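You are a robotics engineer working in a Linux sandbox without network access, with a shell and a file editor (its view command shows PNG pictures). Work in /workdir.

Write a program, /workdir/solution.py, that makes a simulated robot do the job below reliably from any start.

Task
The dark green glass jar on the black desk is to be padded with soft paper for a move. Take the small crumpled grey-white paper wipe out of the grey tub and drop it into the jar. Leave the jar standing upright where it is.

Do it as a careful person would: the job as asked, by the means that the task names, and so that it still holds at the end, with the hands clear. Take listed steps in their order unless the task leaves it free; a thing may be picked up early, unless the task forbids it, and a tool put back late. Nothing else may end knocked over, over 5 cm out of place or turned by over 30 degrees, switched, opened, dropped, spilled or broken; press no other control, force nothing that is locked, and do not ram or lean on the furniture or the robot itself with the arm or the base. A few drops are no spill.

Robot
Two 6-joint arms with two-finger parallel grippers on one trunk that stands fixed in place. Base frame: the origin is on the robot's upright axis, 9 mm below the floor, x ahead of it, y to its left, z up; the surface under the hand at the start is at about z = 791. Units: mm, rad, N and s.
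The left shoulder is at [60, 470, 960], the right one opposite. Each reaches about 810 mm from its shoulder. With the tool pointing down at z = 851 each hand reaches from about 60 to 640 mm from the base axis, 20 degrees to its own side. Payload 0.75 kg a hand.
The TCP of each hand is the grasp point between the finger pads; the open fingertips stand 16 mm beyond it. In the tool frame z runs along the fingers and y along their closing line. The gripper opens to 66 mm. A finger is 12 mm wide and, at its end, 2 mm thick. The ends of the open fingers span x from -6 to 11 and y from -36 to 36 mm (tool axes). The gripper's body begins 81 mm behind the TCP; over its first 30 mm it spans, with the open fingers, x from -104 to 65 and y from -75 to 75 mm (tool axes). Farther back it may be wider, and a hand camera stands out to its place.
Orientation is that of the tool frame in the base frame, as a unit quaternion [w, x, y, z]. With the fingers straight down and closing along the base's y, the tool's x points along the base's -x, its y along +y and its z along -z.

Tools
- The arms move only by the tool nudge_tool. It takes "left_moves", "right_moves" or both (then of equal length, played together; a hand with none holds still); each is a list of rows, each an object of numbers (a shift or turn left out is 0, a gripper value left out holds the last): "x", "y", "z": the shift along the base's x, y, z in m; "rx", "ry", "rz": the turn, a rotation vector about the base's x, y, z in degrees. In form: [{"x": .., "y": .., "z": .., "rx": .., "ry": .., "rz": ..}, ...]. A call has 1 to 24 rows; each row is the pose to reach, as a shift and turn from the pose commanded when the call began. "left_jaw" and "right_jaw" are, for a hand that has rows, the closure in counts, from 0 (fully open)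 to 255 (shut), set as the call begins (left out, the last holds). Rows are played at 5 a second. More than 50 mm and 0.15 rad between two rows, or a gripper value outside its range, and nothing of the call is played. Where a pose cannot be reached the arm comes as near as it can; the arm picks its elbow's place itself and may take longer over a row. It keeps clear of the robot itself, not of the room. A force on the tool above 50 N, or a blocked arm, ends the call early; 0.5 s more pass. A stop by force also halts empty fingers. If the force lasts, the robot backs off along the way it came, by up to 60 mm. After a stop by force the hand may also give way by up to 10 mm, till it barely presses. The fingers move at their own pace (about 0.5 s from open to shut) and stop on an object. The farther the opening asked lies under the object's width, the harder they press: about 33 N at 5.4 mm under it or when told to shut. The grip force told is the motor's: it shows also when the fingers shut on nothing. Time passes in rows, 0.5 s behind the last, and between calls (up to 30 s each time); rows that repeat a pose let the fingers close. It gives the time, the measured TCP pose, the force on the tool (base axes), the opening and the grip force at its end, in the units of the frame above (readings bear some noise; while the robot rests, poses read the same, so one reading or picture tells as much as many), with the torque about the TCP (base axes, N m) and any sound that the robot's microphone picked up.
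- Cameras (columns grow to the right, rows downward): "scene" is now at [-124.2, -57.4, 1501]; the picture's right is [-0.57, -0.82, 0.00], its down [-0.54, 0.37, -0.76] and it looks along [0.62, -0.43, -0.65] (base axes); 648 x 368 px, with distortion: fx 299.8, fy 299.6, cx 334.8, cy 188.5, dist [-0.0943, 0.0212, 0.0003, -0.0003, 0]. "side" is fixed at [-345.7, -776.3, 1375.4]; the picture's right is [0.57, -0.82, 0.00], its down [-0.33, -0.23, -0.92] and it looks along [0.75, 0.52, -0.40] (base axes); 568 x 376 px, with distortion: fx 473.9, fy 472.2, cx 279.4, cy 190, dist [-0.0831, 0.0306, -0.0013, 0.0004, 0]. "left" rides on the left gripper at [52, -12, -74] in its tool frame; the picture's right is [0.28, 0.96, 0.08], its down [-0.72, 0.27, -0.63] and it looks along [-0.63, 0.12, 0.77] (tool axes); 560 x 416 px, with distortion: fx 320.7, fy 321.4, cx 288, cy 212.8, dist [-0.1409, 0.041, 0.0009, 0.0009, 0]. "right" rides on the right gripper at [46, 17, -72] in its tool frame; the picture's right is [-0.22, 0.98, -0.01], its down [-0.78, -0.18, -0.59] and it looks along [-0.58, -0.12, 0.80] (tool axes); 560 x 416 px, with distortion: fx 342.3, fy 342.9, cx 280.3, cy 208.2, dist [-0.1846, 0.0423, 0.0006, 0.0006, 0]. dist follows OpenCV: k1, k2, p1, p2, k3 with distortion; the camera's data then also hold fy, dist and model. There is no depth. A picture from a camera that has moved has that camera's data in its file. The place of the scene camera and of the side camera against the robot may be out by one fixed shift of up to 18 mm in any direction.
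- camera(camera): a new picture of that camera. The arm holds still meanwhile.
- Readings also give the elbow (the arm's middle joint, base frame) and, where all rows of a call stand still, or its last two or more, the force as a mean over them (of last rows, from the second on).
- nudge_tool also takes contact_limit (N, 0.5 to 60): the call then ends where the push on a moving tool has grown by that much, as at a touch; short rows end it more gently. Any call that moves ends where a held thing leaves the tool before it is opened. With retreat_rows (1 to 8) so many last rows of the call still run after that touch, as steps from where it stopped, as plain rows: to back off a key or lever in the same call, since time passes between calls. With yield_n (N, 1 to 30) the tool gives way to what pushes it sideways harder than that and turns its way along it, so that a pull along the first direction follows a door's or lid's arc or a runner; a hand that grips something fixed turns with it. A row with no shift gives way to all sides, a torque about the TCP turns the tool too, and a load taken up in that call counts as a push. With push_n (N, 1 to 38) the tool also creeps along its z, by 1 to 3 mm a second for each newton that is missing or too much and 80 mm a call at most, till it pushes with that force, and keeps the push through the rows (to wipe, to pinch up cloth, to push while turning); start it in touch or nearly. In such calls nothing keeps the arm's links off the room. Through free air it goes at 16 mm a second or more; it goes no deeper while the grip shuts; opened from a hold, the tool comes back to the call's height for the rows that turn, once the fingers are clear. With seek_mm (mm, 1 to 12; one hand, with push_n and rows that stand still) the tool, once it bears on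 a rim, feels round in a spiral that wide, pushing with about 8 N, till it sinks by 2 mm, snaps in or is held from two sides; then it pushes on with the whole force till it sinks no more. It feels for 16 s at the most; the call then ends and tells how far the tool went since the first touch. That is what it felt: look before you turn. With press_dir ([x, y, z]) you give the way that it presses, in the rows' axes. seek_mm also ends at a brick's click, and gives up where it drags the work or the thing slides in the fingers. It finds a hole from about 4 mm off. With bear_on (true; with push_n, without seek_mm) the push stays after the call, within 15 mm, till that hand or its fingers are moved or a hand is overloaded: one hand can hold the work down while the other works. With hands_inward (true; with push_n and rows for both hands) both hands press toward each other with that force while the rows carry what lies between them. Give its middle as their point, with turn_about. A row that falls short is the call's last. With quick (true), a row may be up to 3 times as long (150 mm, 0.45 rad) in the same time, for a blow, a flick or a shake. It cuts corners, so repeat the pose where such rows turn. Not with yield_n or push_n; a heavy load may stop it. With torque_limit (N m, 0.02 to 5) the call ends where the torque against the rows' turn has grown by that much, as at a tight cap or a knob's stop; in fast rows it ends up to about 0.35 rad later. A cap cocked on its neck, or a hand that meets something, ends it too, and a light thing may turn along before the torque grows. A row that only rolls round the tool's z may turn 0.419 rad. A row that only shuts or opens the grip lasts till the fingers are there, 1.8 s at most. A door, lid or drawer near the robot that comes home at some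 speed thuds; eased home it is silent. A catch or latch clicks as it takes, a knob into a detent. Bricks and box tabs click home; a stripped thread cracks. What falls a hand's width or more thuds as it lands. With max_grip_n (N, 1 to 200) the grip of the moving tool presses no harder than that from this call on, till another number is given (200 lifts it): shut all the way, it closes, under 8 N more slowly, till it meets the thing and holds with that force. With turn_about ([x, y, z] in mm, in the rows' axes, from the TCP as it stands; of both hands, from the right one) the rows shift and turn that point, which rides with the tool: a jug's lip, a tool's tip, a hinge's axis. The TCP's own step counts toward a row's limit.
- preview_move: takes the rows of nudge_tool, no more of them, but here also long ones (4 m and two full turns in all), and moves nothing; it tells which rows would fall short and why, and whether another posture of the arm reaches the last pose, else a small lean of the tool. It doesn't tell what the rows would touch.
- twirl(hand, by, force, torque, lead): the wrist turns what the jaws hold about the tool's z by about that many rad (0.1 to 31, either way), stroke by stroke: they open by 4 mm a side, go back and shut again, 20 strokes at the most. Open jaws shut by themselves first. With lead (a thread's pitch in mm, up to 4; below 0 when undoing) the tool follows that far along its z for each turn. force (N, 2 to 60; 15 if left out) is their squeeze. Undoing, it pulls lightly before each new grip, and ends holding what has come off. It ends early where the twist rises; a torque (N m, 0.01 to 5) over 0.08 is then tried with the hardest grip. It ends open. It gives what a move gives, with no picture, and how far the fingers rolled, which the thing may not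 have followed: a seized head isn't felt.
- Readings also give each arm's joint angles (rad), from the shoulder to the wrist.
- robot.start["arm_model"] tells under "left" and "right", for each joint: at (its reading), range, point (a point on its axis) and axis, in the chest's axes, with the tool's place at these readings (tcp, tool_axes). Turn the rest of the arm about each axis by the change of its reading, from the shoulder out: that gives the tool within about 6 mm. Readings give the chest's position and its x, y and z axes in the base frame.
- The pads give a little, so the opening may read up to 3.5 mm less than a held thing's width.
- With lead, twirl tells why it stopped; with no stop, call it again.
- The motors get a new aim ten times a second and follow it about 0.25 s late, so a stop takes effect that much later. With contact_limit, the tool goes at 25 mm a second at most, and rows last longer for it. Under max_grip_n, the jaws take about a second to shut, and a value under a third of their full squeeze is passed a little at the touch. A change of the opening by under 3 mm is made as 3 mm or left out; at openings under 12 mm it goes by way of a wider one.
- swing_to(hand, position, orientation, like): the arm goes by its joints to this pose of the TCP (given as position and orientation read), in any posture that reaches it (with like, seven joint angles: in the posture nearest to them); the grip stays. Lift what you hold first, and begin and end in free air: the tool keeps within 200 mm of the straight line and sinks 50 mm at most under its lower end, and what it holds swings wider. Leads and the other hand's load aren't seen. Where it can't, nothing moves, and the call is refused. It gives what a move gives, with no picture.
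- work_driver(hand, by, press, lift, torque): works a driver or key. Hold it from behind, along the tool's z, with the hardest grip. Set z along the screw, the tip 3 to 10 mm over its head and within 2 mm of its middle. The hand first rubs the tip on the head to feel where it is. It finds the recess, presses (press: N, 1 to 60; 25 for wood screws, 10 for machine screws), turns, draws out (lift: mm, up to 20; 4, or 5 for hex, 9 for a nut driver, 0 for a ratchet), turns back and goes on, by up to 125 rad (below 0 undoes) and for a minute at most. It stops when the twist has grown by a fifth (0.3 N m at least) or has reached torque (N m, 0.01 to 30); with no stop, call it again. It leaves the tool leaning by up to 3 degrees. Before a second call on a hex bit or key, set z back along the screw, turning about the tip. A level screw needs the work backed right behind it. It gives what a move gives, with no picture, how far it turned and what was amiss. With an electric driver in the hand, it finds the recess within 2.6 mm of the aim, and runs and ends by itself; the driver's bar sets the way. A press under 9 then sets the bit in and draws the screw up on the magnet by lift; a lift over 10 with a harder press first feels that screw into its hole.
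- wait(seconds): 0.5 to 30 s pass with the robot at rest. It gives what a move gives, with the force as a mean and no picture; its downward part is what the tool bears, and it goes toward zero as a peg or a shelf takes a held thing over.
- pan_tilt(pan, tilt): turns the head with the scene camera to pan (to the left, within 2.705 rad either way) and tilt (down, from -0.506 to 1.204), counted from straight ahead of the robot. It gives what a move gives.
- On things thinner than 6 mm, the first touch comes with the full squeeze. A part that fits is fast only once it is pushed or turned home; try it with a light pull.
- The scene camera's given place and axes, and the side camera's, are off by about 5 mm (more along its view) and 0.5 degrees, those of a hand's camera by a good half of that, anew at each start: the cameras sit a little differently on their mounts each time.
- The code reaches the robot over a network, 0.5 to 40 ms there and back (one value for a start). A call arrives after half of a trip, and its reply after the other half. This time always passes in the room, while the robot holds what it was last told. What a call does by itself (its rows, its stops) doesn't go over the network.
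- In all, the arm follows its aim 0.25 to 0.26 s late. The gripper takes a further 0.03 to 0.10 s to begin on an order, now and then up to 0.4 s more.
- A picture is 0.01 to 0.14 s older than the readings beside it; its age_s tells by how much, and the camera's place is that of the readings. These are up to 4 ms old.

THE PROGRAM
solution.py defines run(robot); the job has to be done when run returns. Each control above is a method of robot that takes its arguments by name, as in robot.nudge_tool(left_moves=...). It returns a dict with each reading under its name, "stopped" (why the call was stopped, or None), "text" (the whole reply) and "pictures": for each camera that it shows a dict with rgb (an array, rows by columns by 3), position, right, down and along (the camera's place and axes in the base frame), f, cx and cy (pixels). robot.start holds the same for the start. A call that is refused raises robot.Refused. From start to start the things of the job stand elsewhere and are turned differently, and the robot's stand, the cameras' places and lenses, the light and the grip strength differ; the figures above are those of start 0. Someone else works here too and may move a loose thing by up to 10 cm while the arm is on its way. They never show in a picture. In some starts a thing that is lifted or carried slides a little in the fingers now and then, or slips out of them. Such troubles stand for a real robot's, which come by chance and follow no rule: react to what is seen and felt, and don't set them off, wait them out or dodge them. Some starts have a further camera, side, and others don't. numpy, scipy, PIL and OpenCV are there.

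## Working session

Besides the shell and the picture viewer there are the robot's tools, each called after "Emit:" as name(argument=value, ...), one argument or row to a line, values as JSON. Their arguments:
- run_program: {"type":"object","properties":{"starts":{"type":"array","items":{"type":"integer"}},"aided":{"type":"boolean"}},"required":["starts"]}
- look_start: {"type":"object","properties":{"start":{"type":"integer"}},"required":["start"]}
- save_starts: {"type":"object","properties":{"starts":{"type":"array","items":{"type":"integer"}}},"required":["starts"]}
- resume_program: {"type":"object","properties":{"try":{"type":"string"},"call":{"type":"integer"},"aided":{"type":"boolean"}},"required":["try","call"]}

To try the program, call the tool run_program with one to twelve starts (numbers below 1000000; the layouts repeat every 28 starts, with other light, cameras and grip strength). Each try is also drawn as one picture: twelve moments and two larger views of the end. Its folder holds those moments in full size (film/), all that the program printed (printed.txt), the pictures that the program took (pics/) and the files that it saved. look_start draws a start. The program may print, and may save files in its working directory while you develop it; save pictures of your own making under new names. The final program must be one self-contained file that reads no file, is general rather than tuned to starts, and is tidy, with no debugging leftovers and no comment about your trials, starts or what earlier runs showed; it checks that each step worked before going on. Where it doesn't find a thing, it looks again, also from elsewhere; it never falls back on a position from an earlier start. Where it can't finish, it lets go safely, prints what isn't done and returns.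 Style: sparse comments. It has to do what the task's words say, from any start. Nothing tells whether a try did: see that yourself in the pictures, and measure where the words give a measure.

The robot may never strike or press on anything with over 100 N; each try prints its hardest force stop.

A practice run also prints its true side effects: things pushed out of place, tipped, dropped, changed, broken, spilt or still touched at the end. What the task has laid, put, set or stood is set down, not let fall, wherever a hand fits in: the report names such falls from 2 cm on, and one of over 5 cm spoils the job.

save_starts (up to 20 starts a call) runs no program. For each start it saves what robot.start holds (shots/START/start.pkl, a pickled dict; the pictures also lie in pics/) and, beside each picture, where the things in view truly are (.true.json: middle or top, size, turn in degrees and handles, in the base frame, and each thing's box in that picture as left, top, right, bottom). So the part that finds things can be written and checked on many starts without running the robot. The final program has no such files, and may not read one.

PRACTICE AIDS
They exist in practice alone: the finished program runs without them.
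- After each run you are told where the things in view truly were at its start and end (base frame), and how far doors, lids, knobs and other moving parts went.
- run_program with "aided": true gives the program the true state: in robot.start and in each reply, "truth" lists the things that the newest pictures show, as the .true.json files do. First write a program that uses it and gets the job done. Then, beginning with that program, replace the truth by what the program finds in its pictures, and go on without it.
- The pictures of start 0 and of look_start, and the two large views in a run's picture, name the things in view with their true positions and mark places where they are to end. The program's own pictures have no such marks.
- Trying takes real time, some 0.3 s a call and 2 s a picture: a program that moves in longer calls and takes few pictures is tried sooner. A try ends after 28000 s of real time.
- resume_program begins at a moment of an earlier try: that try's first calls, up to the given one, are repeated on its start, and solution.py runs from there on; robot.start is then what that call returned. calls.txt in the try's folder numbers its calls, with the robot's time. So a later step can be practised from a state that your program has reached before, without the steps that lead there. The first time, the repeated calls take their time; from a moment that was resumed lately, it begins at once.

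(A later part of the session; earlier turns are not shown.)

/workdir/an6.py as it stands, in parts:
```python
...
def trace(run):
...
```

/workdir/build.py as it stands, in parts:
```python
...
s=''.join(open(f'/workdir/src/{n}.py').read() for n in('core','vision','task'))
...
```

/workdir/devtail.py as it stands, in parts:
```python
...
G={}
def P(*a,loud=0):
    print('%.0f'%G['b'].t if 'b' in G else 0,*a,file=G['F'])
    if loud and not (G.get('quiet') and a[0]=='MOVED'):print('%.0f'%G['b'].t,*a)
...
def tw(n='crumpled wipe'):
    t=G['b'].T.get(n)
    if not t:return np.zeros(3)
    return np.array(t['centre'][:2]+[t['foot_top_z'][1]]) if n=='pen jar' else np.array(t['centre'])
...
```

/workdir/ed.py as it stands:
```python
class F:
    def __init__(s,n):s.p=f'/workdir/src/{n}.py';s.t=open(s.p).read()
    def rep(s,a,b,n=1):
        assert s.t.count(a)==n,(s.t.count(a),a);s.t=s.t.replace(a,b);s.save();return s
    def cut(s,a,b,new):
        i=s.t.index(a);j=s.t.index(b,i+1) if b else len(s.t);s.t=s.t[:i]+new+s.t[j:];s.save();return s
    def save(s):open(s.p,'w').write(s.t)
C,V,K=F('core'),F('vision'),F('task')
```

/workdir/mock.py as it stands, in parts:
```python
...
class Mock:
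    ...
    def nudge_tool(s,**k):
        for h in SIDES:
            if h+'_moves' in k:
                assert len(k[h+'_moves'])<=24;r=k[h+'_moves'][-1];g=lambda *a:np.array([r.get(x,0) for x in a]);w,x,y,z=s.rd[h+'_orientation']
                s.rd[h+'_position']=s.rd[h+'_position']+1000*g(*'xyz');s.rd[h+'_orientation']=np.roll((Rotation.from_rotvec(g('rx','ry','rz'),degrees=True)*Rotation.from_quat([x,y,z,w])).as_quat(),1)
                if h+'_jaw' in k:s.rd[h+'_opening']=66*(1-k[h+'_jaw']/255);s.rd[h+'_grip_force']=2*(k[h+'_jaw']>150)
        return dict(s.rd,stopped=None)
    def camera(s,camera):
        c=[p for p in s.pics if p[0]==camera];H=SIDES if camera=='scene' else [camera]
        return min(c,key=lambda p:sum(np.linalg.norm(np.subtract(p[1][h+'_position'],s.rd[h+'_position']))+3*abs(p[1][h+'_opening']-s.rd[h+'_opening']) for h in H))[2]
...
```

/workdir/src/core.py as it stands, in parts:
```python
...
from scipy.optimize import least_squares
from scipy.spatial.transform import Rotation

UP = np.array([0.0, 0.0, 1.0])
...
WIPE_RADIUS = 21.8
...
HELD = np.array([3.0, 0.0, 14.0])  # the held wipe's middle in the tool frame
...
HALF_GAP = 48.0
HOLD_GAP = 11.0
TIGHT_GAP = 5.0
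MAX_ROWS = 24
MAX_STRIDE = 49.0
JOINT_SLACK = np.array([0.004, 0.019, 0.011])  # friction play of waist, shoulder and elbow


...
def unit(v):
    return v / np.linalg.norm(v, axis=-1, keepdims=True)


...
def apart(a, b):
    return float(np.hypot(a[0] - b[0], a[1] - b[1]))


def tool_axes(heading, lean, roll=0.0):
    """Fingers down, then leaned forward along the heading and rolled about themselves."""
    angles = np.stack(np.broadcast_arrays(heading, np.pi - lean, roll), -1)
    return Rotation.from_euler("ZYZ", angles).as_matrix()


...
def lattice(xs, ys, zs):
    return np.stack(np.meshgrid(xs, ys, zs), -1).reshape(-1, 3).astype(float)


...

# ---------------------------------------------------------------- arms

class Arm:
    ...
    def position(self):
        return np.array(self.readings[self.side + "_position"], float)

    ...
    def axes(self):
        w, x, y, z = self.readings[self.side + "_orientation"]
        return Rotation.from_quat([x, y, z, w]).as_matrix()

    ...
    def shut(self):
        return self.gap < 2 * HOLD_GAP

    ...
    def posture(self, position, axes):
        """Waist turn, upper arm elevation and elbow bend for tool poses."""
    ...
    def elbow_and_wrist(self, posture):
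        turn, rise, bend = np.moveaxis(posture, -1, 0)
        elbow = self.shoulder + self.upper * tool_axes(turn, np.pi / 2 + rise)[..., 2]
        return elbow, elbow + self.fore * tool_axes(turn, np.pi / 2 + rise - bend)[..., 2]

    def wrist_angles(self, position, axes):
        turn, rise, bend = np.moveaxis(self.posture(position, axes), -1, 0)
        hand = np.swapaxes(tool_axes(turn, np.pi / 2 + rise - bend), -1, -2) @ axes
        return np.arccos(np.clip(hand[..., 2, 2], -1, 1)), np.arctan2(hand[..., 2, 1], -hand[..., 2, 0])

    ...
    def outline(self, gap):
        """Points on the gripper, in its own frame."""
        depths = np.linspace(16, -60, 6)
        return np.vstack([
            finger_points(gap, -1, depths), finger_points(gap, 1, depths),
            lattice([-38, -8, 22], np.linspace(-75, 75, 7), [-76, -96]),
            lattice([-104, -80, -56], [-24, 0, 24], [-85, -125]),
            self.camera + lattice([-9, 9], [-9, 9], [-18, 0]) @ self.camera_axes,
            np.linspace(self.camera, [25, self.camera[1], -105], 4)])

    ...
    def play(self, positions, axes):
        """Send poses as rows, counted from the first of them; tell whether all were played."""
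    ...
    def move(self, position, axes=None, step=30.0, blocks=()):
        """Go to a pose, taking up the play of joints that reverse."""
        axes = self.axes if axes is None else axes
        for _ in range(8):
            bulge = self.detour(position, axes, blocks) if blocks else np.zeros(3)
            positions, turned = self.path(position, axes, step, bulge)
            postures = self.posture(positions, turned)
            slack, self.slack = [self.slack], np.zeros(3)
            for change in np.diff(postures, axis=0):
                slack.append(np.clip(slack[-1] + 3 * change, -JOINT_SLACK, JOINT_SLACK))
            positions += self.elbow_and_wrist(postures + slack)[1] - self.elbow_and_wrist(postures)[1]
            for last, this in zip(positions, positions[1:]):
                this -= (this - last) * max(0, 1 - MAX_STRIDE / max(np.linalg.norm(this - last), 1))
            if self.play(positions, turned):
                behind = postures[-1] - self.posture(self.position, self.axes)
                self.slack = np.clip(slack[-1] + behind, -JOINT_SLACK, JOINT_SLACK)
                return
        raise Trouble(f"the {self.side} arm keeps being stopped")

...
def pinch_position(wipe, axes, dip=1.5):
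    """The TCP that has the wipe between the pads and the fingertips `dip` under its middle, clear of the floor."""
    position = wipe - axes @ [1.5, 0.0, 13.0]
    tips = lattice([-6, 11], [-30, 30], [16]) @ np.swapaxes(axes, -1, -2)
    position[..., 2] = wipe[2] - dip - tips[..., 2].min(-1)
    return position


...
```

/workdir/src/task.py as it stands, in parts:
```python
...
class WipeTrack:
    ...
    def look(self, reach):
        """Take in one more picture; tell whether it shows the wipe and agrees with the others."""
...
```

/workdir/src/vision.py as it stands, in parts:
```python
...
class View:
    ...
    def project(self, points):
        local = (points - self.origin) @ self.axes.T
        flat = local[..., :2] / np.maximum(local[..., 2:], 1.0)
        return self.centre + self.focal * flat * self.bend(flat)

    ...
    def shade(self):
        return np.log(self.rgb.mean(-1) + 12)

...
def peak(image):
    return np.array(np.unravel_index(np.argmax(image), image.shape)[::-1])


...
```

View /workdir/pics/m.png

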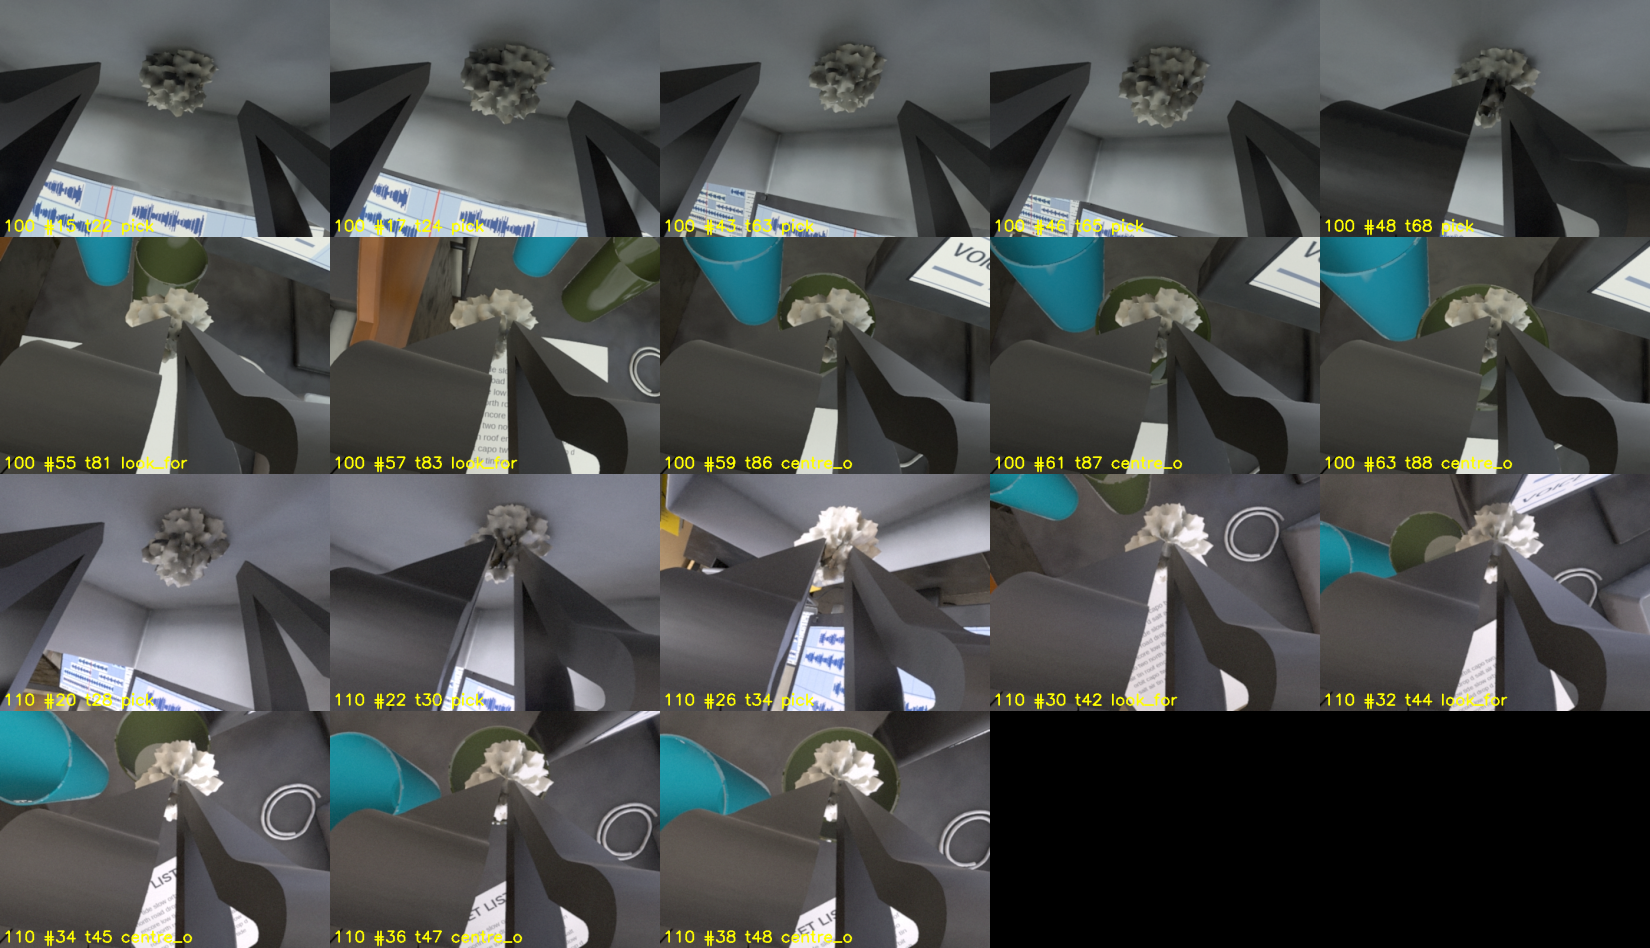

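```bash
cd /workdir && cat > e4.py <<'EOF'
from ed import *
C.rep("from scipy.spatial.transform import Rotation\n","from scipy.spatial.transform import Rotation, Slerp\n")
C.rep("MAX_STRIDE = 49.0\n","MAX_STRIDE = 49.0\nMAX_TURN = 0.145\n")
C.rep('''# ---------------------------------------------------------------- arms
''','''def halve_long_steps(positions, axes):
    turns = Rotation.from_matrix(axes)
    strides, angles = np.linalg.norm(np.diff(positions, axis=0), axis=1), (turns[1:] * turns[:-1].inv()).magnitude()
    long, order = np.flatnonzero((strides > MAX_STRIDE) | (angles > MAX_TURN)), np.arange(len(axes))
    return (np.insert(positions, long + 1, (positions[long] + positions[long + 1]) / 2, axis=0),
            Slerp(order, turns)(np.sort(np.r_[order, long + 0.5])).as_matrix())


def forearm_axes(posture):
    turn, rise, bend = np.moveaxis(posture, -1, 0)
    return tool_axes(turn, np.pi / 2 + rise - bend)


# ---------------------------------------------------------------- arms
''')
C.rep('''        turn, rise, bend = np.moveaxis(posture, -1, 0)
        elbow = self.shoulder + self.upper * tool_axes(turn, np.pi / 2 + rise)[..., 2]
        return elbow, elbow + self.fore * tool_axes(turn, np.pi / 2 + rise - bend)[..., 2]
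''','''        elbow = self.shoulder + self.upper * tool_axes(posture[..., 0], np.pi / 2 + posture[..., 1])[..., 2]
        return elbow, elbow + self.fore * forearm_axes(posture)[..., 2]
''')
C.rep('''        turn, rise, bend = np.moveaxis(self.posture(position, axes), -1, 0)
        hand = np.swapaxes(tool_axes(turn, np.pi / 2 + rise - bend), -1, -2) @ axes
''','''        hand = np.swapaxes(forearm_axes(self.posture(position, axes)), -1, -2) @ axes
''')
C.cut("            positions += self.elbow_and_wrist(postures + slack)[1]","                behind = postures[-1]",
'''            tilted = forearm_axes(postures + slack) @ np.swapaxes(forearm_axes(postures), -1, -2) @ turned
            aims = self.elbow_and_wrist(postures + slack)[1] + self.hand * tilted[..., 2]
            aims += positions - self.elbow_and_wrist(postures)[1] - self.hand * turned[..., 2]
            if self.play(*halve_long_steps(aims, tilted)):
''')
C.rep('''        """Points on the gripper, in its own frame."""
        depths = np.linspace(16, -60, 6)
        return np.vstack([
''','''        """Points on the gripper and, if it is shut, on the wipe, in the tool frame."""
        depths = np.linspace(16, -60, 6)
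        return np.vstack([
            HELD + (gap < SHUT_GAP) * WIPE_RADIUS * unit(lattice([-1, 0, 1], [-1, 0, 1], [0.5])),
''')
C.rep("return self.gap < 2 * HOLD_GAP","return self.gap < SHUT_GAP")
C.rep("HOLD_GAP = 11.0\n","SHUT_GAP = 22.0\nHOLD_GAP = 11.0\n")
C.rep("position = wipe - axes @ [1.5, 0.0, 13.0]","position = wipe - axes @ [1.5, 0.0, 9.0]")
EOF
python e4.py && cat > an7.py <<'EOF'
import sys;sys.argv=['','x']
exec(open('an6.py').read())
# true play per start: least squares of lag changes on the change of moving direction, plus gravity terms
for f in sorted(glob.glob('runs/01[5-8]*/log.pkl')):
    run=f.split('/')[1];T=trace(run);s=T[-1]['s'];T=[x for x in T if x['s']==s];o=[]
    for j in range(3):
        v=[]
        for a,b in zip(T,T[1:]):
            if a['stop'] or b['stop'] or np.linalg.norm(b['dp'])>130:continue
            if a['dq'][j]*b['dq'][j]<0 and min(abs(a['dq'][j]),abs(b['dq'][j]))>.008:v.append((b['lag'][j]-a['lag'][j])*np.sign(b['dq'][j])*500)
        o.append('%.0f(%d)'%(np.median(v),len(v)) if v else '-')
    print(run[9:],s[0],*o,end=' | ')
EOF
python an7.py; cat > opt_touch.py <<'EOF'
G['quiet']=1
def hook(n,tag,k):pass
old_gap=Arm.set_gap
def set_gap(a,g,*r):
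    if g==HOLD_GAP:
        track=sys._getframe(1).f_locals['track'];W=track.middle;z0=a.position[2];v0=a.look();W0=tw();res=[]
        c=v0.project(W).round().astype(int);T=v0.shade()[c[1]-28:c[1]+28,c[0]-28:c[0]+28]
        for d in [-3.5]*5+[3]*5:
            try:a.move(a.position+d*UP,step=4.)
            except Trouble:pass
            v=a.look();m=cv2.matchTemplate(v.shade()[max(c[1]-68,0):c[1]+108,c[0]-68:c[0]+68],T,cv2.TM_CCOEFF_NORMED);q=peak(m)+[c[0]-40,max(c[1]-68,0)+28]-c
            pr=v.project(W)-v0.project(W);per=v.project(W+UP)-v.project(W)
            res.append((a.position[2]-z0,a.position[2]-z0-(q-pr)@per/(per@per),-q@per/(per@per),a.readings[a.side+'_contact_force'][2],apart(tw(),W0),m.max()*10))
        res=np.array(res).T;P('err',W-W0,'lean %.0f'%np.degrees(np.arccos(-a.axes[2,2])))
        for n,r in zip(('read','true','pic ','Fz  ','drag','ncc '),res):P('TT',n,' '.join('%5.1f'%x for x in r))
        raise KeyboardInterrupt
    old_gap(a,g)
Arm.set_gap=set_gap
_rr=real_run
def real_run(b):
    try:_rr(b)
    except KeyboardInterrupt:pass
EOF
python build.py dev opt_touch.py && python mock.py 016_start9
```

```text
0 r 3(5) - 9(7) | 1 l 3(6) 19(4) 7(9) | 10 l 2(3) 27(2) 15(3) | 18 l 3(5) 4(4) 5(2) | 25 r 4(28) 21(15) 8(31) | 8 l 2(3) -3(1) 16(2) | 20 r 2(4) 20(2) 7(4) | 23 r 4(4) - 11(6) | 3 l 2(4) - 3(4) | 5 l 2(8) 5(2) 6(6) | 6 l 2(3) 17(3) 10(4) | 9 l 1(4) 24(2) 11(3) | 11 l 4(8) 24(3) 3(8) | 12 l 3(2) 18(2) 9(6) | 14 l 2(7) 9(3) 5(8) | 20 r 4(10) 12(2) 9(14) | 21 l 3(12) 16(1) 9(12) | 100 l 3(6) 30(1) 15(10) | 101 l 1(5) 1(1) 2(3) | 103 l 2(7) 24(4) 10(6) | 106 l 5(3) 5(3) 10(8) | 108 l 2(10) 20(12) 3(16) | 109 l 3(5) 20(3) 7(8) | 110 l 2(2) 22(2) 13(4) | 86 l 2(4) 14(3) 9(3) | 88 l 1(5) 17(1) 12(4) | 91 l 2(4) - 8(5) | 97 l 3(4) 9(2) 4(6) | 99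 l 3(5) 19(3) 3(6) | built 1253
The wipe is in the jar.
```

```bash
cd /workdir && python -c "
from ed import *
C.rep('[0.004, 0.019, 0.011]','[0.003, 0.019, 0.009]')" && python build.py dev opt_touch.py
```

```text
built 1253
```

Emit:
run_program(
  starts=[97,100,108,88,109,0],
  aided=true,
)

```text
start 97: the program ran to its end; ended at 30 s after 39 calls; force stops 0; side effects: tote is still touched; picture: runs/019_start97/film.png
truly, at the start (base frame, mm): crumpled wipe middle [648.0, 193.0, 810.0]; pen jar middle [623.0, 597.0, 859.0], turned 108.0 degrees; synthesizer high b key middle [294.0, 631.0, 906.0], turned to -0.0 degrees (shut 0.0, open 4.0); synthesizer high a key middle [278.0, 650.0, 906.0], turned to -0.0 degrees (shut 0.0, open 4.0); set list middle [419.0, 471.0, 795.0], its own corners [[233.0, 452.0, 795.0], [385.0, 287.0, 797.0], [605.0, 491.0, 795.0], [453.0, 656.0, 795.0]], 100% lying open; synthesizer high a sharp key middle [322.0, 669.0, 916.0], turned to -0.0 degrees (shut 0.0, open 4.0); synthesizer high g key middle [262.0, 670.0, 906.0], turned to -0.0 degrees (shut 0.0, open 4.0); synthesizer high g sharp key middle [306.0, 689.0, 916.0], turned to -0.0 degrees (shut 0.0, open 4.0); synthesizer high f key middle [246.0, 690.0, 906.0], turned to -0.0 degrees (shut 0.0, open 4.0); synthesizer high f sharp key middle [290.0, 709.0, 916.0], turned to -0.0 degrees (shut 0.0, open 4.0); synthesizer high e key middle [230.0, 710.0, 906.0], turned to -0.0 degrees (shut 0.0, open 4.0); synthesizer volume knob middle [371.0, 733.0, 958.0], turned to 0.0 degrees (shut 0.0, open 270.0); synthesizer high d key middle [214.0, 730.0, 906.0], turned to -0.0 degrees (shut 0.0, open 4.0); synthesizer high d sharp key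 middle [258.0, 749.0, 916.0], turned to -0.0 degrees (shut 0.0, open 4.0)
truly, at the end (base frame, mm): crumpled wipe middle [659.0, 187.0, 810.0]; pen jar middle [623.0, 597.0, 859.0], turned 108.0 degrees; grey parts tub middle [662.0, 151.0, 842.0], turned -52.0 degrees; coiled data cable middle [652.0, 453.0, 797.0]; computer mouse middle [767.0, -58.0, 814.0], turned -35.0 degrees; note block middle [963.0, 87.0, 833.0], turned -64.0 degrees; set list middle [419.0, 471.0, 795.0], its own corners [[233.0, 452.0, 795.0], [385.0, 287.0, 797.0], [605.0, 491.0, 795.0], [453.0, 656.0, 795.0]], 100% lying open; monitor lead middle [1051.0, 127.0, 810.0]
truly, parts that move: synthesizer high b key turns from 0 (shut) to 4 (open) degrees: -0 at the start, -0 to -0 on the way, -0 at the end; synthesizer high a key turns from 0 (shut) to 4 (open) degrees: -0 at the start, -0 to -0 on the way, -0 at the end; synthesizer high a sharp key turns from 0 (shut) to 4 (open) degrees: -0 at the start, -0 to -0 on the way, -0 at the end; synthesizer high g key turns from 0 (shut) to 4 (open) degrees: -0 at the start, -0 to -0 on the way, -0 at the end; synthesizer high g sharp key turns from 0 (shut) to 4 (open) degrees: -0 at the start, -0 to -0 on the way, -0 at the end; synthesizer high f key turns from 0 (shut) to 4 (open) degrees: -0 at the start, -0 to -0 on the way, -0 at the end; synthesizer high f sharp key turns from 0 (shut) to 4 (open) degrees: -0 at the start, -0 to -0 on the way, -0 at the end; synthesizer high e key turns from 0 (shut) to 4 (open) degrees: -0 at the start, -0 to -0 on the way, -0 at the end

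start 100: the program ran to its end; ended at 34 s after 41 calls; force stops 0; side effects: none; picture: runs/019_start100/film.png
truly, at the start (base frame, mm): crumpled wipe middle [589.0, -4.0, 793.0]; pen jar middle [777.0, 317.0, 841.0], turned -13.0 degrees; travel flask middle [635.0, -803.0, 1157.0], turned -85.0 degrees; book middle [368.0, -464.0, 743.0], turned 8.0 degrees; arm lamp light switch middle [663.0, -685.0, 824.0], turned to -0.0 degrees (shut 0.0, open 50.0); set list middle [554.0, 350.0, 779.0], its own corners [[391.0, 435.0, 778.0], [425.0, 217.0, 780.0], [716.0, 264.0, 778.0], [682.0, 482.0, 778.0]], 100% lying open; laptop enter button middle [707.0, -613.0, 835.0], slid to -0.0 (shut 0.0, open 3.0); synthesizer high b key middle [538.0, 548.0, 887.0], turned to -0.0 degrees (shut 0.0, open 4.0); book middle [362.0, -461.0, 709.0], turned 5.0 degrees; synthesizer high a key middle [536.0, 573.0, 887.0], turned to -0.0 degrees (shut 0.0, open 4.0); book middle [355.0, -463.0, 676.0], turned 7.0 degrees; synthesizer high a sharp key middle [582.0, 564.0, 897.0], turned to -0.0 degrees (shut 0.0, open 4.0); synthesizer high g key middle [534.0, 598.0, 887.0], turned to -0.0 degrees (shut 0.0, open 4.0)
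truly, at the end (base frame, mm): crumpled wipe middle [589.0, -4.0, 793.0]; pen jar middle [777.0, 317.0, 841.0], turned -13.0 degrees; grey parts tub middle [572.0, -35.0, 824.0], turned -85.0 degrees; coiled data cable middle [706.0, 175.0, 780.0]; computer mouse middle [632.0, -294.0, 797.0], turned -68.0 degrees; note block middle [767.0, -241.0, 816.0], turned -95.0 degrees; travel flask middle [635.0, -803.0, 1157.0], turned -85.0 degrees; set list middle [554.0, 350.0, 779.0], its own corners [[391.0, 435.0, 778.0], [425.0, 217.0, 780.0], [716.0, 264.0, 778.0], [682.0, 482.0, 778.0]], 100% lying open; book middle [368.0, -464.0, 743.0], turned 8.0 degrees; arm lamp light switch middle [663.0, -685.0, 824.0], turned to -0.0 degrees (shut 0.0, open 50.0); laptop enter button middle [707.0, -613.0, 835.0], slid to -0.0 (shut 0.0, open 3.0); book middle [362.0, -461.0, 709.0], turned 5.0 degrees; monitor lead middle [883.0, -277.0, 794.0]; book middle [355.0, -463.0, 676.0], turned 7.0 degrees
truly, parts that move: arm lamp light switch turns from 0 (shut) to 50 (open) degrees: -0 at the start, -0 to -0 on the way, -0 at the end; laptop enter button slides from 0 (shut) to 3 (open) mm: -0 at the start, -0 to -0 on the way, -0 at the end; synthesizer high b key turns from 0 (shut) to 4 (open) degrees: -0 at the start, -0 to -0 on the way, -0 at the end; synthesizer high a key turns from 0 (shut) to 4 (open) degrees: -0 at the start, -0 to -0 on the way, -0 at the end; synthesizer high a sharp key turns from 0 (shut) to 4 (open) degrees: -0 at the start, -0 to -0 on the way, -0 at the end; synthesizer high g key turns from 0 (shut) to 4 (open) degrees: -0 at the start, -0 to -0 on the way, -0 at the end

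start 108: the program ran to its end; ended at 35 s after 40 calls; force stops 0; side effects: tote is still touched; picture: runs/019_start108/film.png
truly, at the start (base frame, mm): crumpled wipe middle [413.0, -85.0, 787.0]; pen jar middle [693.0, 193.0, 835.0], turned -175.0 degrees; grey parts tub middle [391.0, -111.0, 817.0], turned -97.0 degrees; set list middle [451.0, 263.0, 773.0], its own corners [[311.0, 379.0, 772.0], [300.0, 161.0, 774.0], [591.0, 147.0, 772.0], [601.0, 365.0, 772.0]], 100% lying open; synthesizer high b key middle [476.0, 457.0, 880.0], turned to -0.0 degrees (shut 0.0, open 4.0); computer mouse middle [310.0, -368.0, 792.0], turned -93.0 degrees; synthesizer high a key middle [479.0, 482.0, 880.0], turned to -0.0 degrees (shut 0.0, open 4.0); synthesizer high a sharp key middle [522.0, 464.0, 890.0], turned to -0.0 degrees (shut 0.0, open 4.0); synthesizer high g key middle [482.0, 506.0, 880.0], turned to -0.0 degrees (shut 0.0, open 4.0); synthesizer high g sharp key middle [525.0, 489.0, 890.0], turned to -0.0 degrees (shut 0.0, open 4.0); synthesizer power switch middle [638.0, 439.0, 971.0], turned to -0.0 degrees (shut 0.0, open 50.0); coiled data cable middle [613.0, 108.0, 774.0]; synthesizer volume knob middle [599.0, 474.0, 930.0], turned to 0.0 degrees (shut 0.0, open 270.0); synthesizer high f key middle [485.0, 531.0, 880.0], turned to -0.0 degrees (shut 0.0, open 4.0); synthesizer high f sharp key middle [527.0, 513.0, 890.0], turned to -0.0 degrees (shut 0.0, open 4.0)
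truly, at the end (base frame, mm): crumpled wipe middle [412.0, -83.0, 787.0]; pen jar middle [693.0, 193.0, 835.0], turned -175.0 degrees; grey parts tub middle [389.0, -109.0, 817.0], turned -97.0 degrees; coiled data cable middle [613.0, 108.0, 774.0]; travel flask middle [296.0, -865.0, 1146.0], turned -97.0 degrees; computer mouse middle [310.0, -368.0, 792.0], turned -93.0 degrees; note block middle [546.0, -369.0, 810.0], turned -57.0 degrees; set list middle [451.0, 263.0, 773.0], its own corners [[311.0, 379.0, 772.0], [300.0, 161.0, 774.0], [591.0, 147.0, 772.0], [601.0, 365.0, 772.0]], 100% lying open; laptop enter button middle [405.0, -696.0, 828.0], slid to -0.0 (shut 0.0, open 3.0); arm lamp light switch middle [347.0, -757.0, 817.0], turned to -0.0 degrees (shut 0.0, open 50.0); laptop middle [466.0, -580.0, 820.0], turned -127.0 degrees; laptop riser middle [466.0, -580.0, 793.0], turned -127.0 degrees; laptop lid middle [580.0, -665.0, 933.0], turned to 108.1 degrees (shut 0.0, open 108.0); book middle [89.0, -479.0, 735.0], turned -5.0 degrees; monitor lead middle [642.0, -408.0, 788.0]
truly, parts that move: synthesizer high b key turns from 0 (shut) to 4 (open) degrees: -0 at the start, -0 to -0 on the way, -0 at the end; synthesizer high a key turns from 0 (shut) to 4 (open) degrees: -0 at the start, -0 to -0 on the way, -0 at the end; synthesizer high a sharp key turns from 0 (shut) to 4 (open) degrees: -0 at the start, -0 to -0 on the way, -0 at the end; synthesizer high g key turns from 0 (shut) to 4 (open) degrees: -0 at the start, -0 to -0 on the way, -0 at the end; synthesizer high g sharp key turns from 0 (shut) to 4 (open) degrees: -0 at the start, -0 to -0 on the way, -0 at the end; synthesizer power switch turns from 0 (shut) to 50 (open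) degrees: -0 at the start, -0 to -0 on the way, -0 at the end; synthesizer volume knob turns from 0 (shut) to 270 (open) degrees: 0 at the start, 0 to 0 on the way, 0 at the end; synthesizer high f key turns from 0 (shut) to 4 (open) degrees: -0 at the start, -0 to -0 on the way, -0 at the end

start 88: the program ran to its end; ended at 30 s after 38 calls; force stops 0; side effects: tote is still touched; picture: runs/019_start88/film.png
truly, at the start (base frame, mm): crumpled wipe middle [705.0, 221.0, 807.0]; pen jar middle [632.0, 596.0, 856.0], turned -46.0 degrees; synthesizer high b key middle [324.0, 637.0, 903.0], turned to -0.0 degrees (shut 0.0, open 4.0); synthesizer high a key middle [307.0, 655.0, 903.0], turned to -0.0 degrees (shut 0.0, open 4.0); synthesizer high a sharp key middle [350.0, 677.0, 913.0], turned to -0.0 degrees (shut 0.0, open 4.0); synthesizer high g key middle [290.0, 674.0, 903.0], turned to -0.0 degrees (shut 0.0, open 4.0); synthesizer high g sharp key middle [333.0, 696.0, 913.0], turned to -0.0 degrees (shut 0.0, open 4.0); synthesizer power switch middle [448.0, 751.0, 997.0], turned to -0.0 degrees (shut 0.0, open 50.0); synthesizer volume knob middle [395.0, 744.0, 955.0], turned to 0.0 degrees (shut 0.0, open 270.0); synthesizer high f key middle [273.0, 693.0, 903.0], turned to -0.0 degrees (shut 0.0, open 4.0); synthesizer high f sharp key middle [315.0, 715.0, 913.0], turned to -0.0 degrees (shut 0.0, open 4.0); set list middle [459.0, 486.0, 792.0], its own corners [[274.0, 455.0, 792.0], [437.0, 300.0, 794.0], [644.0, 517.0, 792.0], [481.0, 672.0, 792.0]], 100% lying open; synthesizer high e key middle [256.0, 712.0, 903.0], turned to -0.0 degrees (shut 0.0, open 4.0); orange patch cable source plug middle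 [456.0, 807.0, 1182.0], turned -48.0 degrees; synthesizer tempo knob middle [431.0, 789.0, 1000.0], turned to 0.0 degrees (shut 0.0, open 270.0); synthesizer high d sharp key middle [281.0, 752.0, 913.0], turned to -0.0 degrees (shut 0.0, open 4.0)
truly, at the end (base frame, mm): crumpled wipe middle [707.0, 220.0, 807.0]; pen jar middle [632.0, 596.0, 856.0], turned -46.0 degrees; grey parts tub middle [712.0, 185.0, 837.0], turned -48.0 degrees; coiled data cable middle [648.0, 401.0, 794.0]; note block middle [976.0, 152.0, 835.0], turned -14.0 degrees; computer mouse middle [911.0, -47.0, 812.0], turned 15.0 degrees; set list middle [459.0, 486.0, 792.0], its own corners [[274.0, 455.0, 792.0], [437.0, 300.0, 794.0], [644.0, 517.0, 792.0], [481.0, 672.0, 792.0]], 100% lying open; monitor lead middle [1111.0, 183.0, 808.0]
truly, parts that move: synthesizer high b key turns from 0 (shut) to 4 (open) degrees: -0 at the start, -0 to -0 on the way, -0 at the end; synthesizer high a key turns from 0 (shut) to 4 (open) degrees: -0 at the start, -0 to -0 on the way, -0 at the end; synthesizer high a sharp key turns from 0 (shut) to 4 (open) degrees: -0 at the start, -0 to -0 on the way, -0 at the end; synthesizer high g key turns from 0 (shut) to 4 (open) degrees: -0 at the start, -0 to -0 on the way, -0 at the end; synthesizer high g sharp key turns from 0 (shut) to 4 (open) degrees: -0 at the start, -0 to -0 on the way, -0 at the end; synthesizer power switch turns from 0 (shut) to 50 (open) degrees: -0 at the start, -0 to -0 on the way, -0 at the end; synthesizer volume knob turns from 0 (shut) to 270 (open) degrees: 0 at the start, 0 to 0 on the way, 0 at the end; synthesizer high f key turns from 0 (shut) to 4 (open) degrees: -0 at the start, -0 to -0 on the way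, -0 at the end

start 109: the program ran to its end; ended at 37 s after 41 calls; force stops 0; side effects: tote is still touched; picture: runs/019_start109/film.png
truly, at the start (base frame, mm): crumpled wipe middle [381.0, -143.0, 719.0]; pen jar middle [606.0, 2.0, 763.0], turned 180.0 degrees; grey parts tub middle [361.0, -166.0, 746.0], turned -97.0 degrees; set list middle [416.0, 179.0, 706.0], its own corners [[287.0, 286.0, 706.0], [277.0, 85.0, 708.0], [545.0, 73.0, 706.0], [554.0, 274.0, 706.0]], 100% lying open; synthesizer high b key middle [439.0, 359.0, 805.0], turned to -0.0 degrees (shut 0.0, open 4.0); synthesizer high a key middle [441.0, 381.0, 805.0], turned to -0.0 degrees (shut 0.0, open 4.0); synthesizer high a sharp key middle [481.0, 365.0, 814.0], turned to -0.0 degrees (shut 0.0, open 4.0); synthesizer power switch middle [589.0, 342.0, 889.0], turned to -0.0 degrees (shut 0.0, open 50.0); synthesizer high g key middle [444.0, 404.0, 805.0], turned to -0.0 degrees (shut 0.0, open 4.0); synthesizer high g sharp key middle [483.0, 388.0, 814.0], turned to -0.0 degrees (shut 0.0, open 4.0); computer mouse middle [372.0, -377.0, 724.0], turned -131.0 degrees; synthesizer volume knob middle [552.0, 375.0, 852.0], turned to 0.0 degrees (shut 0.0, open 270.0); orange patch cable source plug middle [631.0, 370.0, 1055.0], turned -97.0 degrees; coiled data cable middle [519.0, -4.0, 708.0]; synthesizer high f sharp key middle [486.0, 411.0, 814.0], turned to -0.0 degrees (shut 0.0, open 4.0); synthesizer high f key middle [446.0, 427.0, 805.0], turned to -0.0 degrees (shut 0.0, open 4.0)
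truly, at the end (base frame, mm): crumpled wipe middle [379.0, -139.0, 719.0]; pen jar middle [606.0, 2.0, 763.0], turned 180.0 degrees; grey parts tub middle [359.0, -162.0, 746.0], turned -96.0 degrees; coiled data cable middle [519.0, -4.0, 708.0]; computer mouse middle [372.0, -377.0, 724.0], turned -131.0 degrees; travel flask middle [276.0, -861.0, 1050.0], turned -97.0 degrees; note block middle [467.0, -376.0, 719.0], turned -94.0 degrees; set list middle [416.0, 179.0, 706.0], its own corners [[287.0, 286.0, 706.0], [277.0, 85.0, 708.0], [545.0, 73.0, 706.0], [554.0, 274.0, 706.0]], 100% lying open; arm lamp arm middle [356.0, -704.0, 1383.0], turned to 0.0 degrees (shut 0.0, open 60.0); monitor lead middle [594.0, -439.0, 720.0]; small carton left flap middle [355.0, -965.0, 1229.0], turned to 31.9 degrees (shut 0.0, open 120.0); arm lamp light switch middle [323.0, -761.0, 747.0], turned to -0.0 degrees (shut 0.0, open 50.0); laptop enter button middle [375.0, -705.0, 758.0], slid to -0.0 (shut 0.0, open 3.0); drinking glass middle [666.0, 155.0, 766.0], turned -122.0 degrees; book middle [322.0, -909.0, 1409.0], turned -97.0 degrees; laptop middle [431.0, -598.0, 750.0], turned -127.0 degrees
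truly, parts that move: synthesizer high b key turns from 0 (shut) to 4 (open) degrees: -0 at the start, -0 to -0 on the way, -0 at the end; synthesizer high a key turns from 0 (shut) to 4 (open) degrees: -0 at the start, -0 to -0 on the way, -0 at the end; synthesizer high a sharp key turns from 0 (shut) to 4 (open) degrees: -0 at the start, -0 to -0 on the way, -0 at the end; synthesizer power switch turns from 0 (shut) to 50 (open) degrees: -0 at the start, -0 to -0 on the way, -0 at the end; synthesizer high g key turns from 0 (shut) to 4 (open) degrees: -0 at the start, -0 to -0 on the way, -0 at the end; synthesizer high g sharp key turns from 0 (shut) to 4 (open) degrees: -0 at the start, -0 to -0 on the way, -0 at the end; synthesizer volume knob turns from 0 (shut) to 270 (open) degrees: 0 at the start, 0 to 0 on the way, 0 at the end; synthesizer high f sharp key turns from 0 (shut) to 4 (open) degrees: -0 at the start, -0 to -0 on the way, -0 at the end

start 0: the program ran to its end; ended at 33 s after 43 calls; force stops 0; side effects: the hand isn't clear of scrap; picture: runs/019_start0/film.png
truly, at the start (base frame, mm): crumpled wipe middle [377.0, -635.0, 806.0]; pen jar middle [700.0, -565.0, 854.0], turned 37.0 degrees; grey parts tub middle [343.0, -645.0, 837.0], turned -130.0 degrees; set list middle [603.0, -359.0, 791.0], its own corners [[548.0, -183.0, 791.0], [418.0, -362.0, 793.0], [658.0, -536.0, 791.0], [787.0, -356.0, 791.0]], 100% lying open; coiled data cable middle [558.0, -564.0, 793.0]
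truly, at the end (base frame, mm): crumpled wipe middle [377.0, -635.0, 806.0]; pen jar middle [700.0, -565.0, 854.0], turned 37.0 degrees; grey parts tub middle [343.0, -645.0, 837.0], turned -130.0 degrees; coiled data cable middle [558.0, -564.0, 793.0]; note block middle [328.0, -935.0, 832.0], turned -103.0 degrees; computer mouse middle [125.0, -833.0, 810.0], turned -94.0 degrees; set list middle [603.0, -359.0, 791.0], its own corners [[548.0, -183.0, 791.0], [418.0, -362.0, 793.0], [658.0, -536.0, 791.0], [787.0, -356.0, 791.0]], 100% lying open
```

```bash
cd /workdir && for s in 97 100 108 88 109 0; do echo == $s; grep -E "TT (read|true|Fz|drag)|^[0-9]+ err" runs/019_start$s/out.txt | cut -d' ' -f2-; done; python an6.py pick 019_start88 019_start108| sed 's/\.//g; s/  */ /g' | cut -c1-100
```

```text
== 97
err [-3.8 -5.6 -6.7] lean 25
TT read  -0.3   0.0  -0.2  -0.3  -0.4  -0.2   0.0   0.1   0.3   0.4
TT true  -0.6  -0.8  -1.5  -3.2  -4.6  -4.6  -3.9  -3.3  -2.9  -2.7
TT Fz     5.5   9.0  10.9  14.2  15.6   6.5   0.7   0.6  -2.2  -3.3
TT drag   0.0   1.0   2.2   3.2   5.4   5.4   4.1   4.1   4.1   3.2
== 100
err [-3.4  9.1 -0.1] lean 45
TT read   1.8   1.9   2.0   2.5   1.2   0.3   0.7  -0.8   1.8   0.5
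TT true   1.5   1.9   2.1   2.4   1.3   0.5   0.6  -0.9   1.4   0.4
TT Fz    -3.1  -1.9   1.7   4.0   6.3  -1.6  -6.2  -9.1  -9.9  -8.5
TT drag   0.0   0.0   0.0   0.0   0.0   0.0   0.0   0.0   0.0   0.0
== 108
err [ 1.3 10.8  5. ] lean 19
TT read  -2.7  -8.6  -8.7  -8.7  -8.8  -8.6  -8.5  -8.3  -8.5  -8.4
TT true  -2.8 -10.3 -10.7 -11.4 -11.0 -10.9 -10.1  -9.3  -8.5  -8.1
TT Fz     4.6   7.9  10.2  13.4  15.7   6.8   2.6  -0.6  -1.7  -2.6
TT drag   0.0   0.0   1.0   1.4   1.4   1.4   0.0   1.0   1.4   2.2
== 88
err [-4.  -3.5 -8. ] lean 33
TT read  -1.4  -4.8  -4.8  -5.3  -5.7  -5.1  -4.8  -4.9  -5.1  -5.1
TT true  -1.6  -6.1  -6.2  -7.7  -8.9  -7.9  -7.5  -7.7  -7.6  -6.8
TT Fz     3.8   7.9   9.6  11.4  13.7   8.6   0.5  -0.5  -3.6  -3.0
TT drag   0.0   1.0   1.0   2.2   4.1   3.2   3.2   3.2   3.2   2.2
== 109
err [-4.7 -5.8  6.4] lean 39
TT read   0.3   1.0  -0.6  -3.1  -7.8  -8.1  -8.4  -8.3  -8.2  -8.5
TT true   0.7   1.6   0.0  -3.2  -8.7  -9.3  -9.5  -9.8  -9.3  -9.9
TT Fz     0.4   4.4   7.2   5.8   8.2  -4.8 -10.0 -11.0 -11.2 -10.7
TT drag   0.0   0.0   0.0   0.0   0.0   0.0   0.0   1.0   1.0   1.0
== 0
err [ 0.3 -0.4 -1.9] lean 9
TT read   0.3  -4.4  -6.5  -6.8  -7.0  -6.5  -6.2  -6.0  -5.0  -2.8
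TT true   0.5  -4.4  -7.8  -7.7  -8.7  -8.8  -7.8  -7.6  -7.0  -4.2
TT Fz     5.9   6.5  15.1  24.9  30.9   5.3  -2.5  -9.1 -10.2 -10.6
TT drag   0.0   0.0   0.0   0.0   0.0   1.0   1.4   1.0   0.0   0.0
019_start88
12 pick 5 cmd [ 77 32 -27] got [ 79 32 -27] dc [105 -9 162] dq [105 -8 162] lag [ 1 -1 -10] rot [ 1 
14 pick 6 cmd [ 12 -9 -70] got [ 9 -6 -74] dc [ -6 -141 -28] dq [ -4 -134 -4] lag [ -0 -8 -35] rot [
16 pick 4 cmd [ 17 -10 -19] got [ 17 -10 -18] dc [ -6 -125 -183] dq [ -5 -119 -170] lag [ -2 -14 -47
19 pick 1 cmd [-1 0 -5] got [-0 -1 -1] dc [ 0 -4 8] dq [-1 -2 3] lag [ -1 -17 -42] rot [ 2 1 -0] 
21 pick 1 cmd [-1 0 -5] got [-1 0 -3] dc [ 0 -5 7] dq [ 0 1 14] lag [ -1 -22 -49] rot [ 2 7 -2] 
23 pick 1 cmd [-1 0 -5] got [0 0 0] dc [ 0 -5 6] dq [ 1 -2 -5] lag [ -2 -25 -38] rot [-0 9 -1] 
25 pick 1 cmd [-1 0 -5] got [ 1 -0 -0] dc [ 0 -5 6] dq [-2 -3 -0] lag [ -1 -27 -32] rot [ 4 21 -6] 
27 pick 1 cmd [-1 0 -5] got [ 2 -1 -0] dc [ 0 -5 5] dq [ 0 -3 1] lag [ -1 -30 -28] rot [ 4 37 -8] 
29 pick 1 cmd [ 3 -1 14] got [-1 -0 1] dc [-0 18 -5] dq [ 0 -0 -5] lag [ -1 -11 -27] rot [ 1 11 -13]
31 pick 1 cmd [ 3 -1 14] got [-0 0 0] dc [ 0 18 -6] dq [-1 -2 -6] lag [ 0 8 -27] rot [ 3 -12 -1] 
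33 pick 1 cmd [ 1 -0 4] got [-1 0 -0] dc [-0 4 -5] dq [-0 2 3] lag [ 0 11 -35] rot [ 3 -18 -1] 
35 pick 1 cmd [ 1 -0 4] got [-0 0 -0] dc [-0 4 -5] dq [-0 1 2] lag [ 1 14 -42] rot [ 4 -22 -5] 
37 pick 1 cmd [ 1 -0 4] got [-1 0 0] dc [-0 4 -6] dq [ 2 -2 -7] lag [ -1 20 -40] rot [ -2 -33 -3] 
019_start108
13 pick 3 cmd [ 73 0 -14] got [ 72 -3 -14] dc [111 -11 57] dq [107 -22 33] lag [ -2 -9 -18] rot [-11
15 pick 6 cmd [ 3 -3 -75] got [ 4 -4 -71] dc [ 1 -92 81] dq [ 3 -85 84] lag [ -4 -17 -22] rot [-17 -
17 pick 4 cmd [ 14 -13 -17] got [ 12 -13 -22] dc [ 7 -120 -179] dq [ 5 -120 -161] lag [ -3 -17 -40] 
18 pick 1 cmd [-2 -3 5] got [ 1 -1 5] dc [ -5 -4 -24] dq [ -0 -2 -21] lag [ -8 -18 -43] rot [-15 -5 
21 pick 1 cmd [-1 2 -7] got [-1 1 -3] dc [-0 -5 12] dq [-0 -1 7] lag [ -7 -22 -38] rot [-15 0 1] 
23 pick 1 cmd [-1 2 -6] got [-1 1 -6] dc [-0 -4 10] dq [-1 -3 13] lag [ -7 -23 -40] rot [-16 3 1] 
25 pick 1 cmd [-1 1 -5] got [ 0 -0 -0] dc [-0 -5 8] dq [-1 3 8] lag [ -6 -30 -40] rot [-12 13 3] 
27 pick 1 cmd [-1 1 -5] got [ 0 -0 0] dc [-0 -5 8] dq [0 3 8] lag [ -6 -38 -40] rot [-14 24 3] 
29 pick 1 cmd [-1 1 -5] got [ 0 0 -0] dc [-0 -5 7] dq [1 3 7] lag [ -7 -46 -40] rot [-16 33 5] 
31 pick 1 cmd [ 1 -2 12] got [0 0 0] dc [-0 18 -0] dq [-1 1 2] lag [ -6 -29 -42] rot [-13 19 13] 
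33 pick 1 cmd [ 1 -2 12] got [-0 1 0] dc [-0 18 -0] dq [ 1 0 -2] lag [ -7 -11 -40] rot [-14 -1 16] 
35 pick 1 cmd [ 0 -0 6] got [-0 0 0] dc [-0 9 -1] dq [-0 1 1] lag [ -7 -3 -42] rot [-13 -8 14] 
37 pick 1 cmd [-0 0 3] got [-0 1 -0] dc [-0 4 -2] dq [ 0 -0 -1] lag [ -7 1 -43] rot [-14 -12 13] 
39 pick 1 cmd [-0 0 3] got [-0 1 0] dc [-0 4 -2] dq [-0 1 0] lag [ -7 5 -45] rot [-14 -17 13] 
```

```bash
cd /workdir && cat > an8.py <<'EOF'
import sys;sys.argv=['','x']
exec(open('an6.py').read())
D=[];U=[]
for f in sorted(glob.glob('runs/01[3-9]*/log.pkl')):
    run=f.split('/')[1];T=[x for x in trace(run) if x['tag']=='pick']
    d=[x['F'][2] for x in T if x['dp'][2]<-50 and x['dq'][1]<-.03];u=[x['F'][2] for x in T if x['dp'][2]>50 and x['dq'][1]>.03]
    D+=d[-1:];U+=u[:1]
print(np.sort(D));print(np.sort(U))
EOF
python an8.py; grep -n "" runs/018_start108/calls.txt | sed -n 40,48p | cut -c1-150
```

```text
[2.1 2.4 2.5 3.2 3.2 3.6 3.9 4.  4.  4.  4.  4.4 4.4 4.8 4.9 4.9 5.  5.  5.  5.1 5.2 5.2 5.2 5.3 5.4 5.4 5.5 5.6 5.7 5.9 6.  6.1 6.1 6.2 6.4 6.4 6.6 6.9 7.5 7.5 7.5 7.7 7.8 8.2]
[-10.6 -10.   -9.7  -9.6  -9.3  -9.2  -9.2  -9.   -9.   -8.7  -8.6  -8.6  -8.3  -8.3  -8.1  -8.1  -8.1  -8.1  -7.1  -7.1  -6.5  -5.7  -5.7  -5.4  -5.4  -4.9  -4.   -4.   -3.8  -3.2  -2.6  -2.4  -2.4
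  -2.1  -2.   -1.8  -1.7   0.1]
40:40 48.4 s camera
41:41 49.2 s nudge_tool
42:42 49.2 s camera
43:43 50.8 s nudge_tool
44:44 52.3 s nudge_tool
45:45 52.3 s camera
46:46 53.7 s nudge_tool
47:47 53.7 s camera
48:48 55.6 s nudge_tool
```

```bash
cd /workdir && cat > x_cling.py <<'EOF'
import numpy as np,cv2
from scipy.spatial.transform import Rotation
def run(robot):
    o=robot.start;w,x,y,z=o['left_orientation'];A=Rotation.from_quat([x,y,z,w]).as_matrix();ims=[]
    def see(t):
        r=robot.camera(camera='left');T=r['truth'];T=T['things'] if isinstance(T,dict) else T
        W=[x['centre'] for x in T if x['name']=='crumpled wipe'];print(t,W)
        im=np.ascontiguousarray(r['pictures']['left']['rgb'][::2,::2,::-1]);cv2.putText(im,t,(5,200),0,.6,(0,255,255),2);ims.append(im);cv2.imwrite('seq.png',np.hstack(ims))
        return W and W[0][2]<860
    row=lambda p,r=(0,0,0):dict(zip(('x','y','z','rx','ry','rz'),[*map(float,np.array(p)/1000),*map(float,r)]))
    go=lambda rows,**k:robot.nudge_tool(left_moves=rows,**k)
    Z=row((0,0,0))
    if see('start'):return
    go([row(10*A[:,1]),row(20*A[:,1])])
    if see('centred'):return
    go([row((0,0,25)),Z]*3+[Z])
    if see('bob'):return
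    go([row((0,0,0),8*A[:,2]),Z]*3+[Z])
    if see('roll'):return
    go([row(-40*A[:,2]),row(-40*A[:,2]),Z,Z]*2)
    if see('along'):return
EOF
cp x_cling.py solution.py
```

```text
(no output)
```

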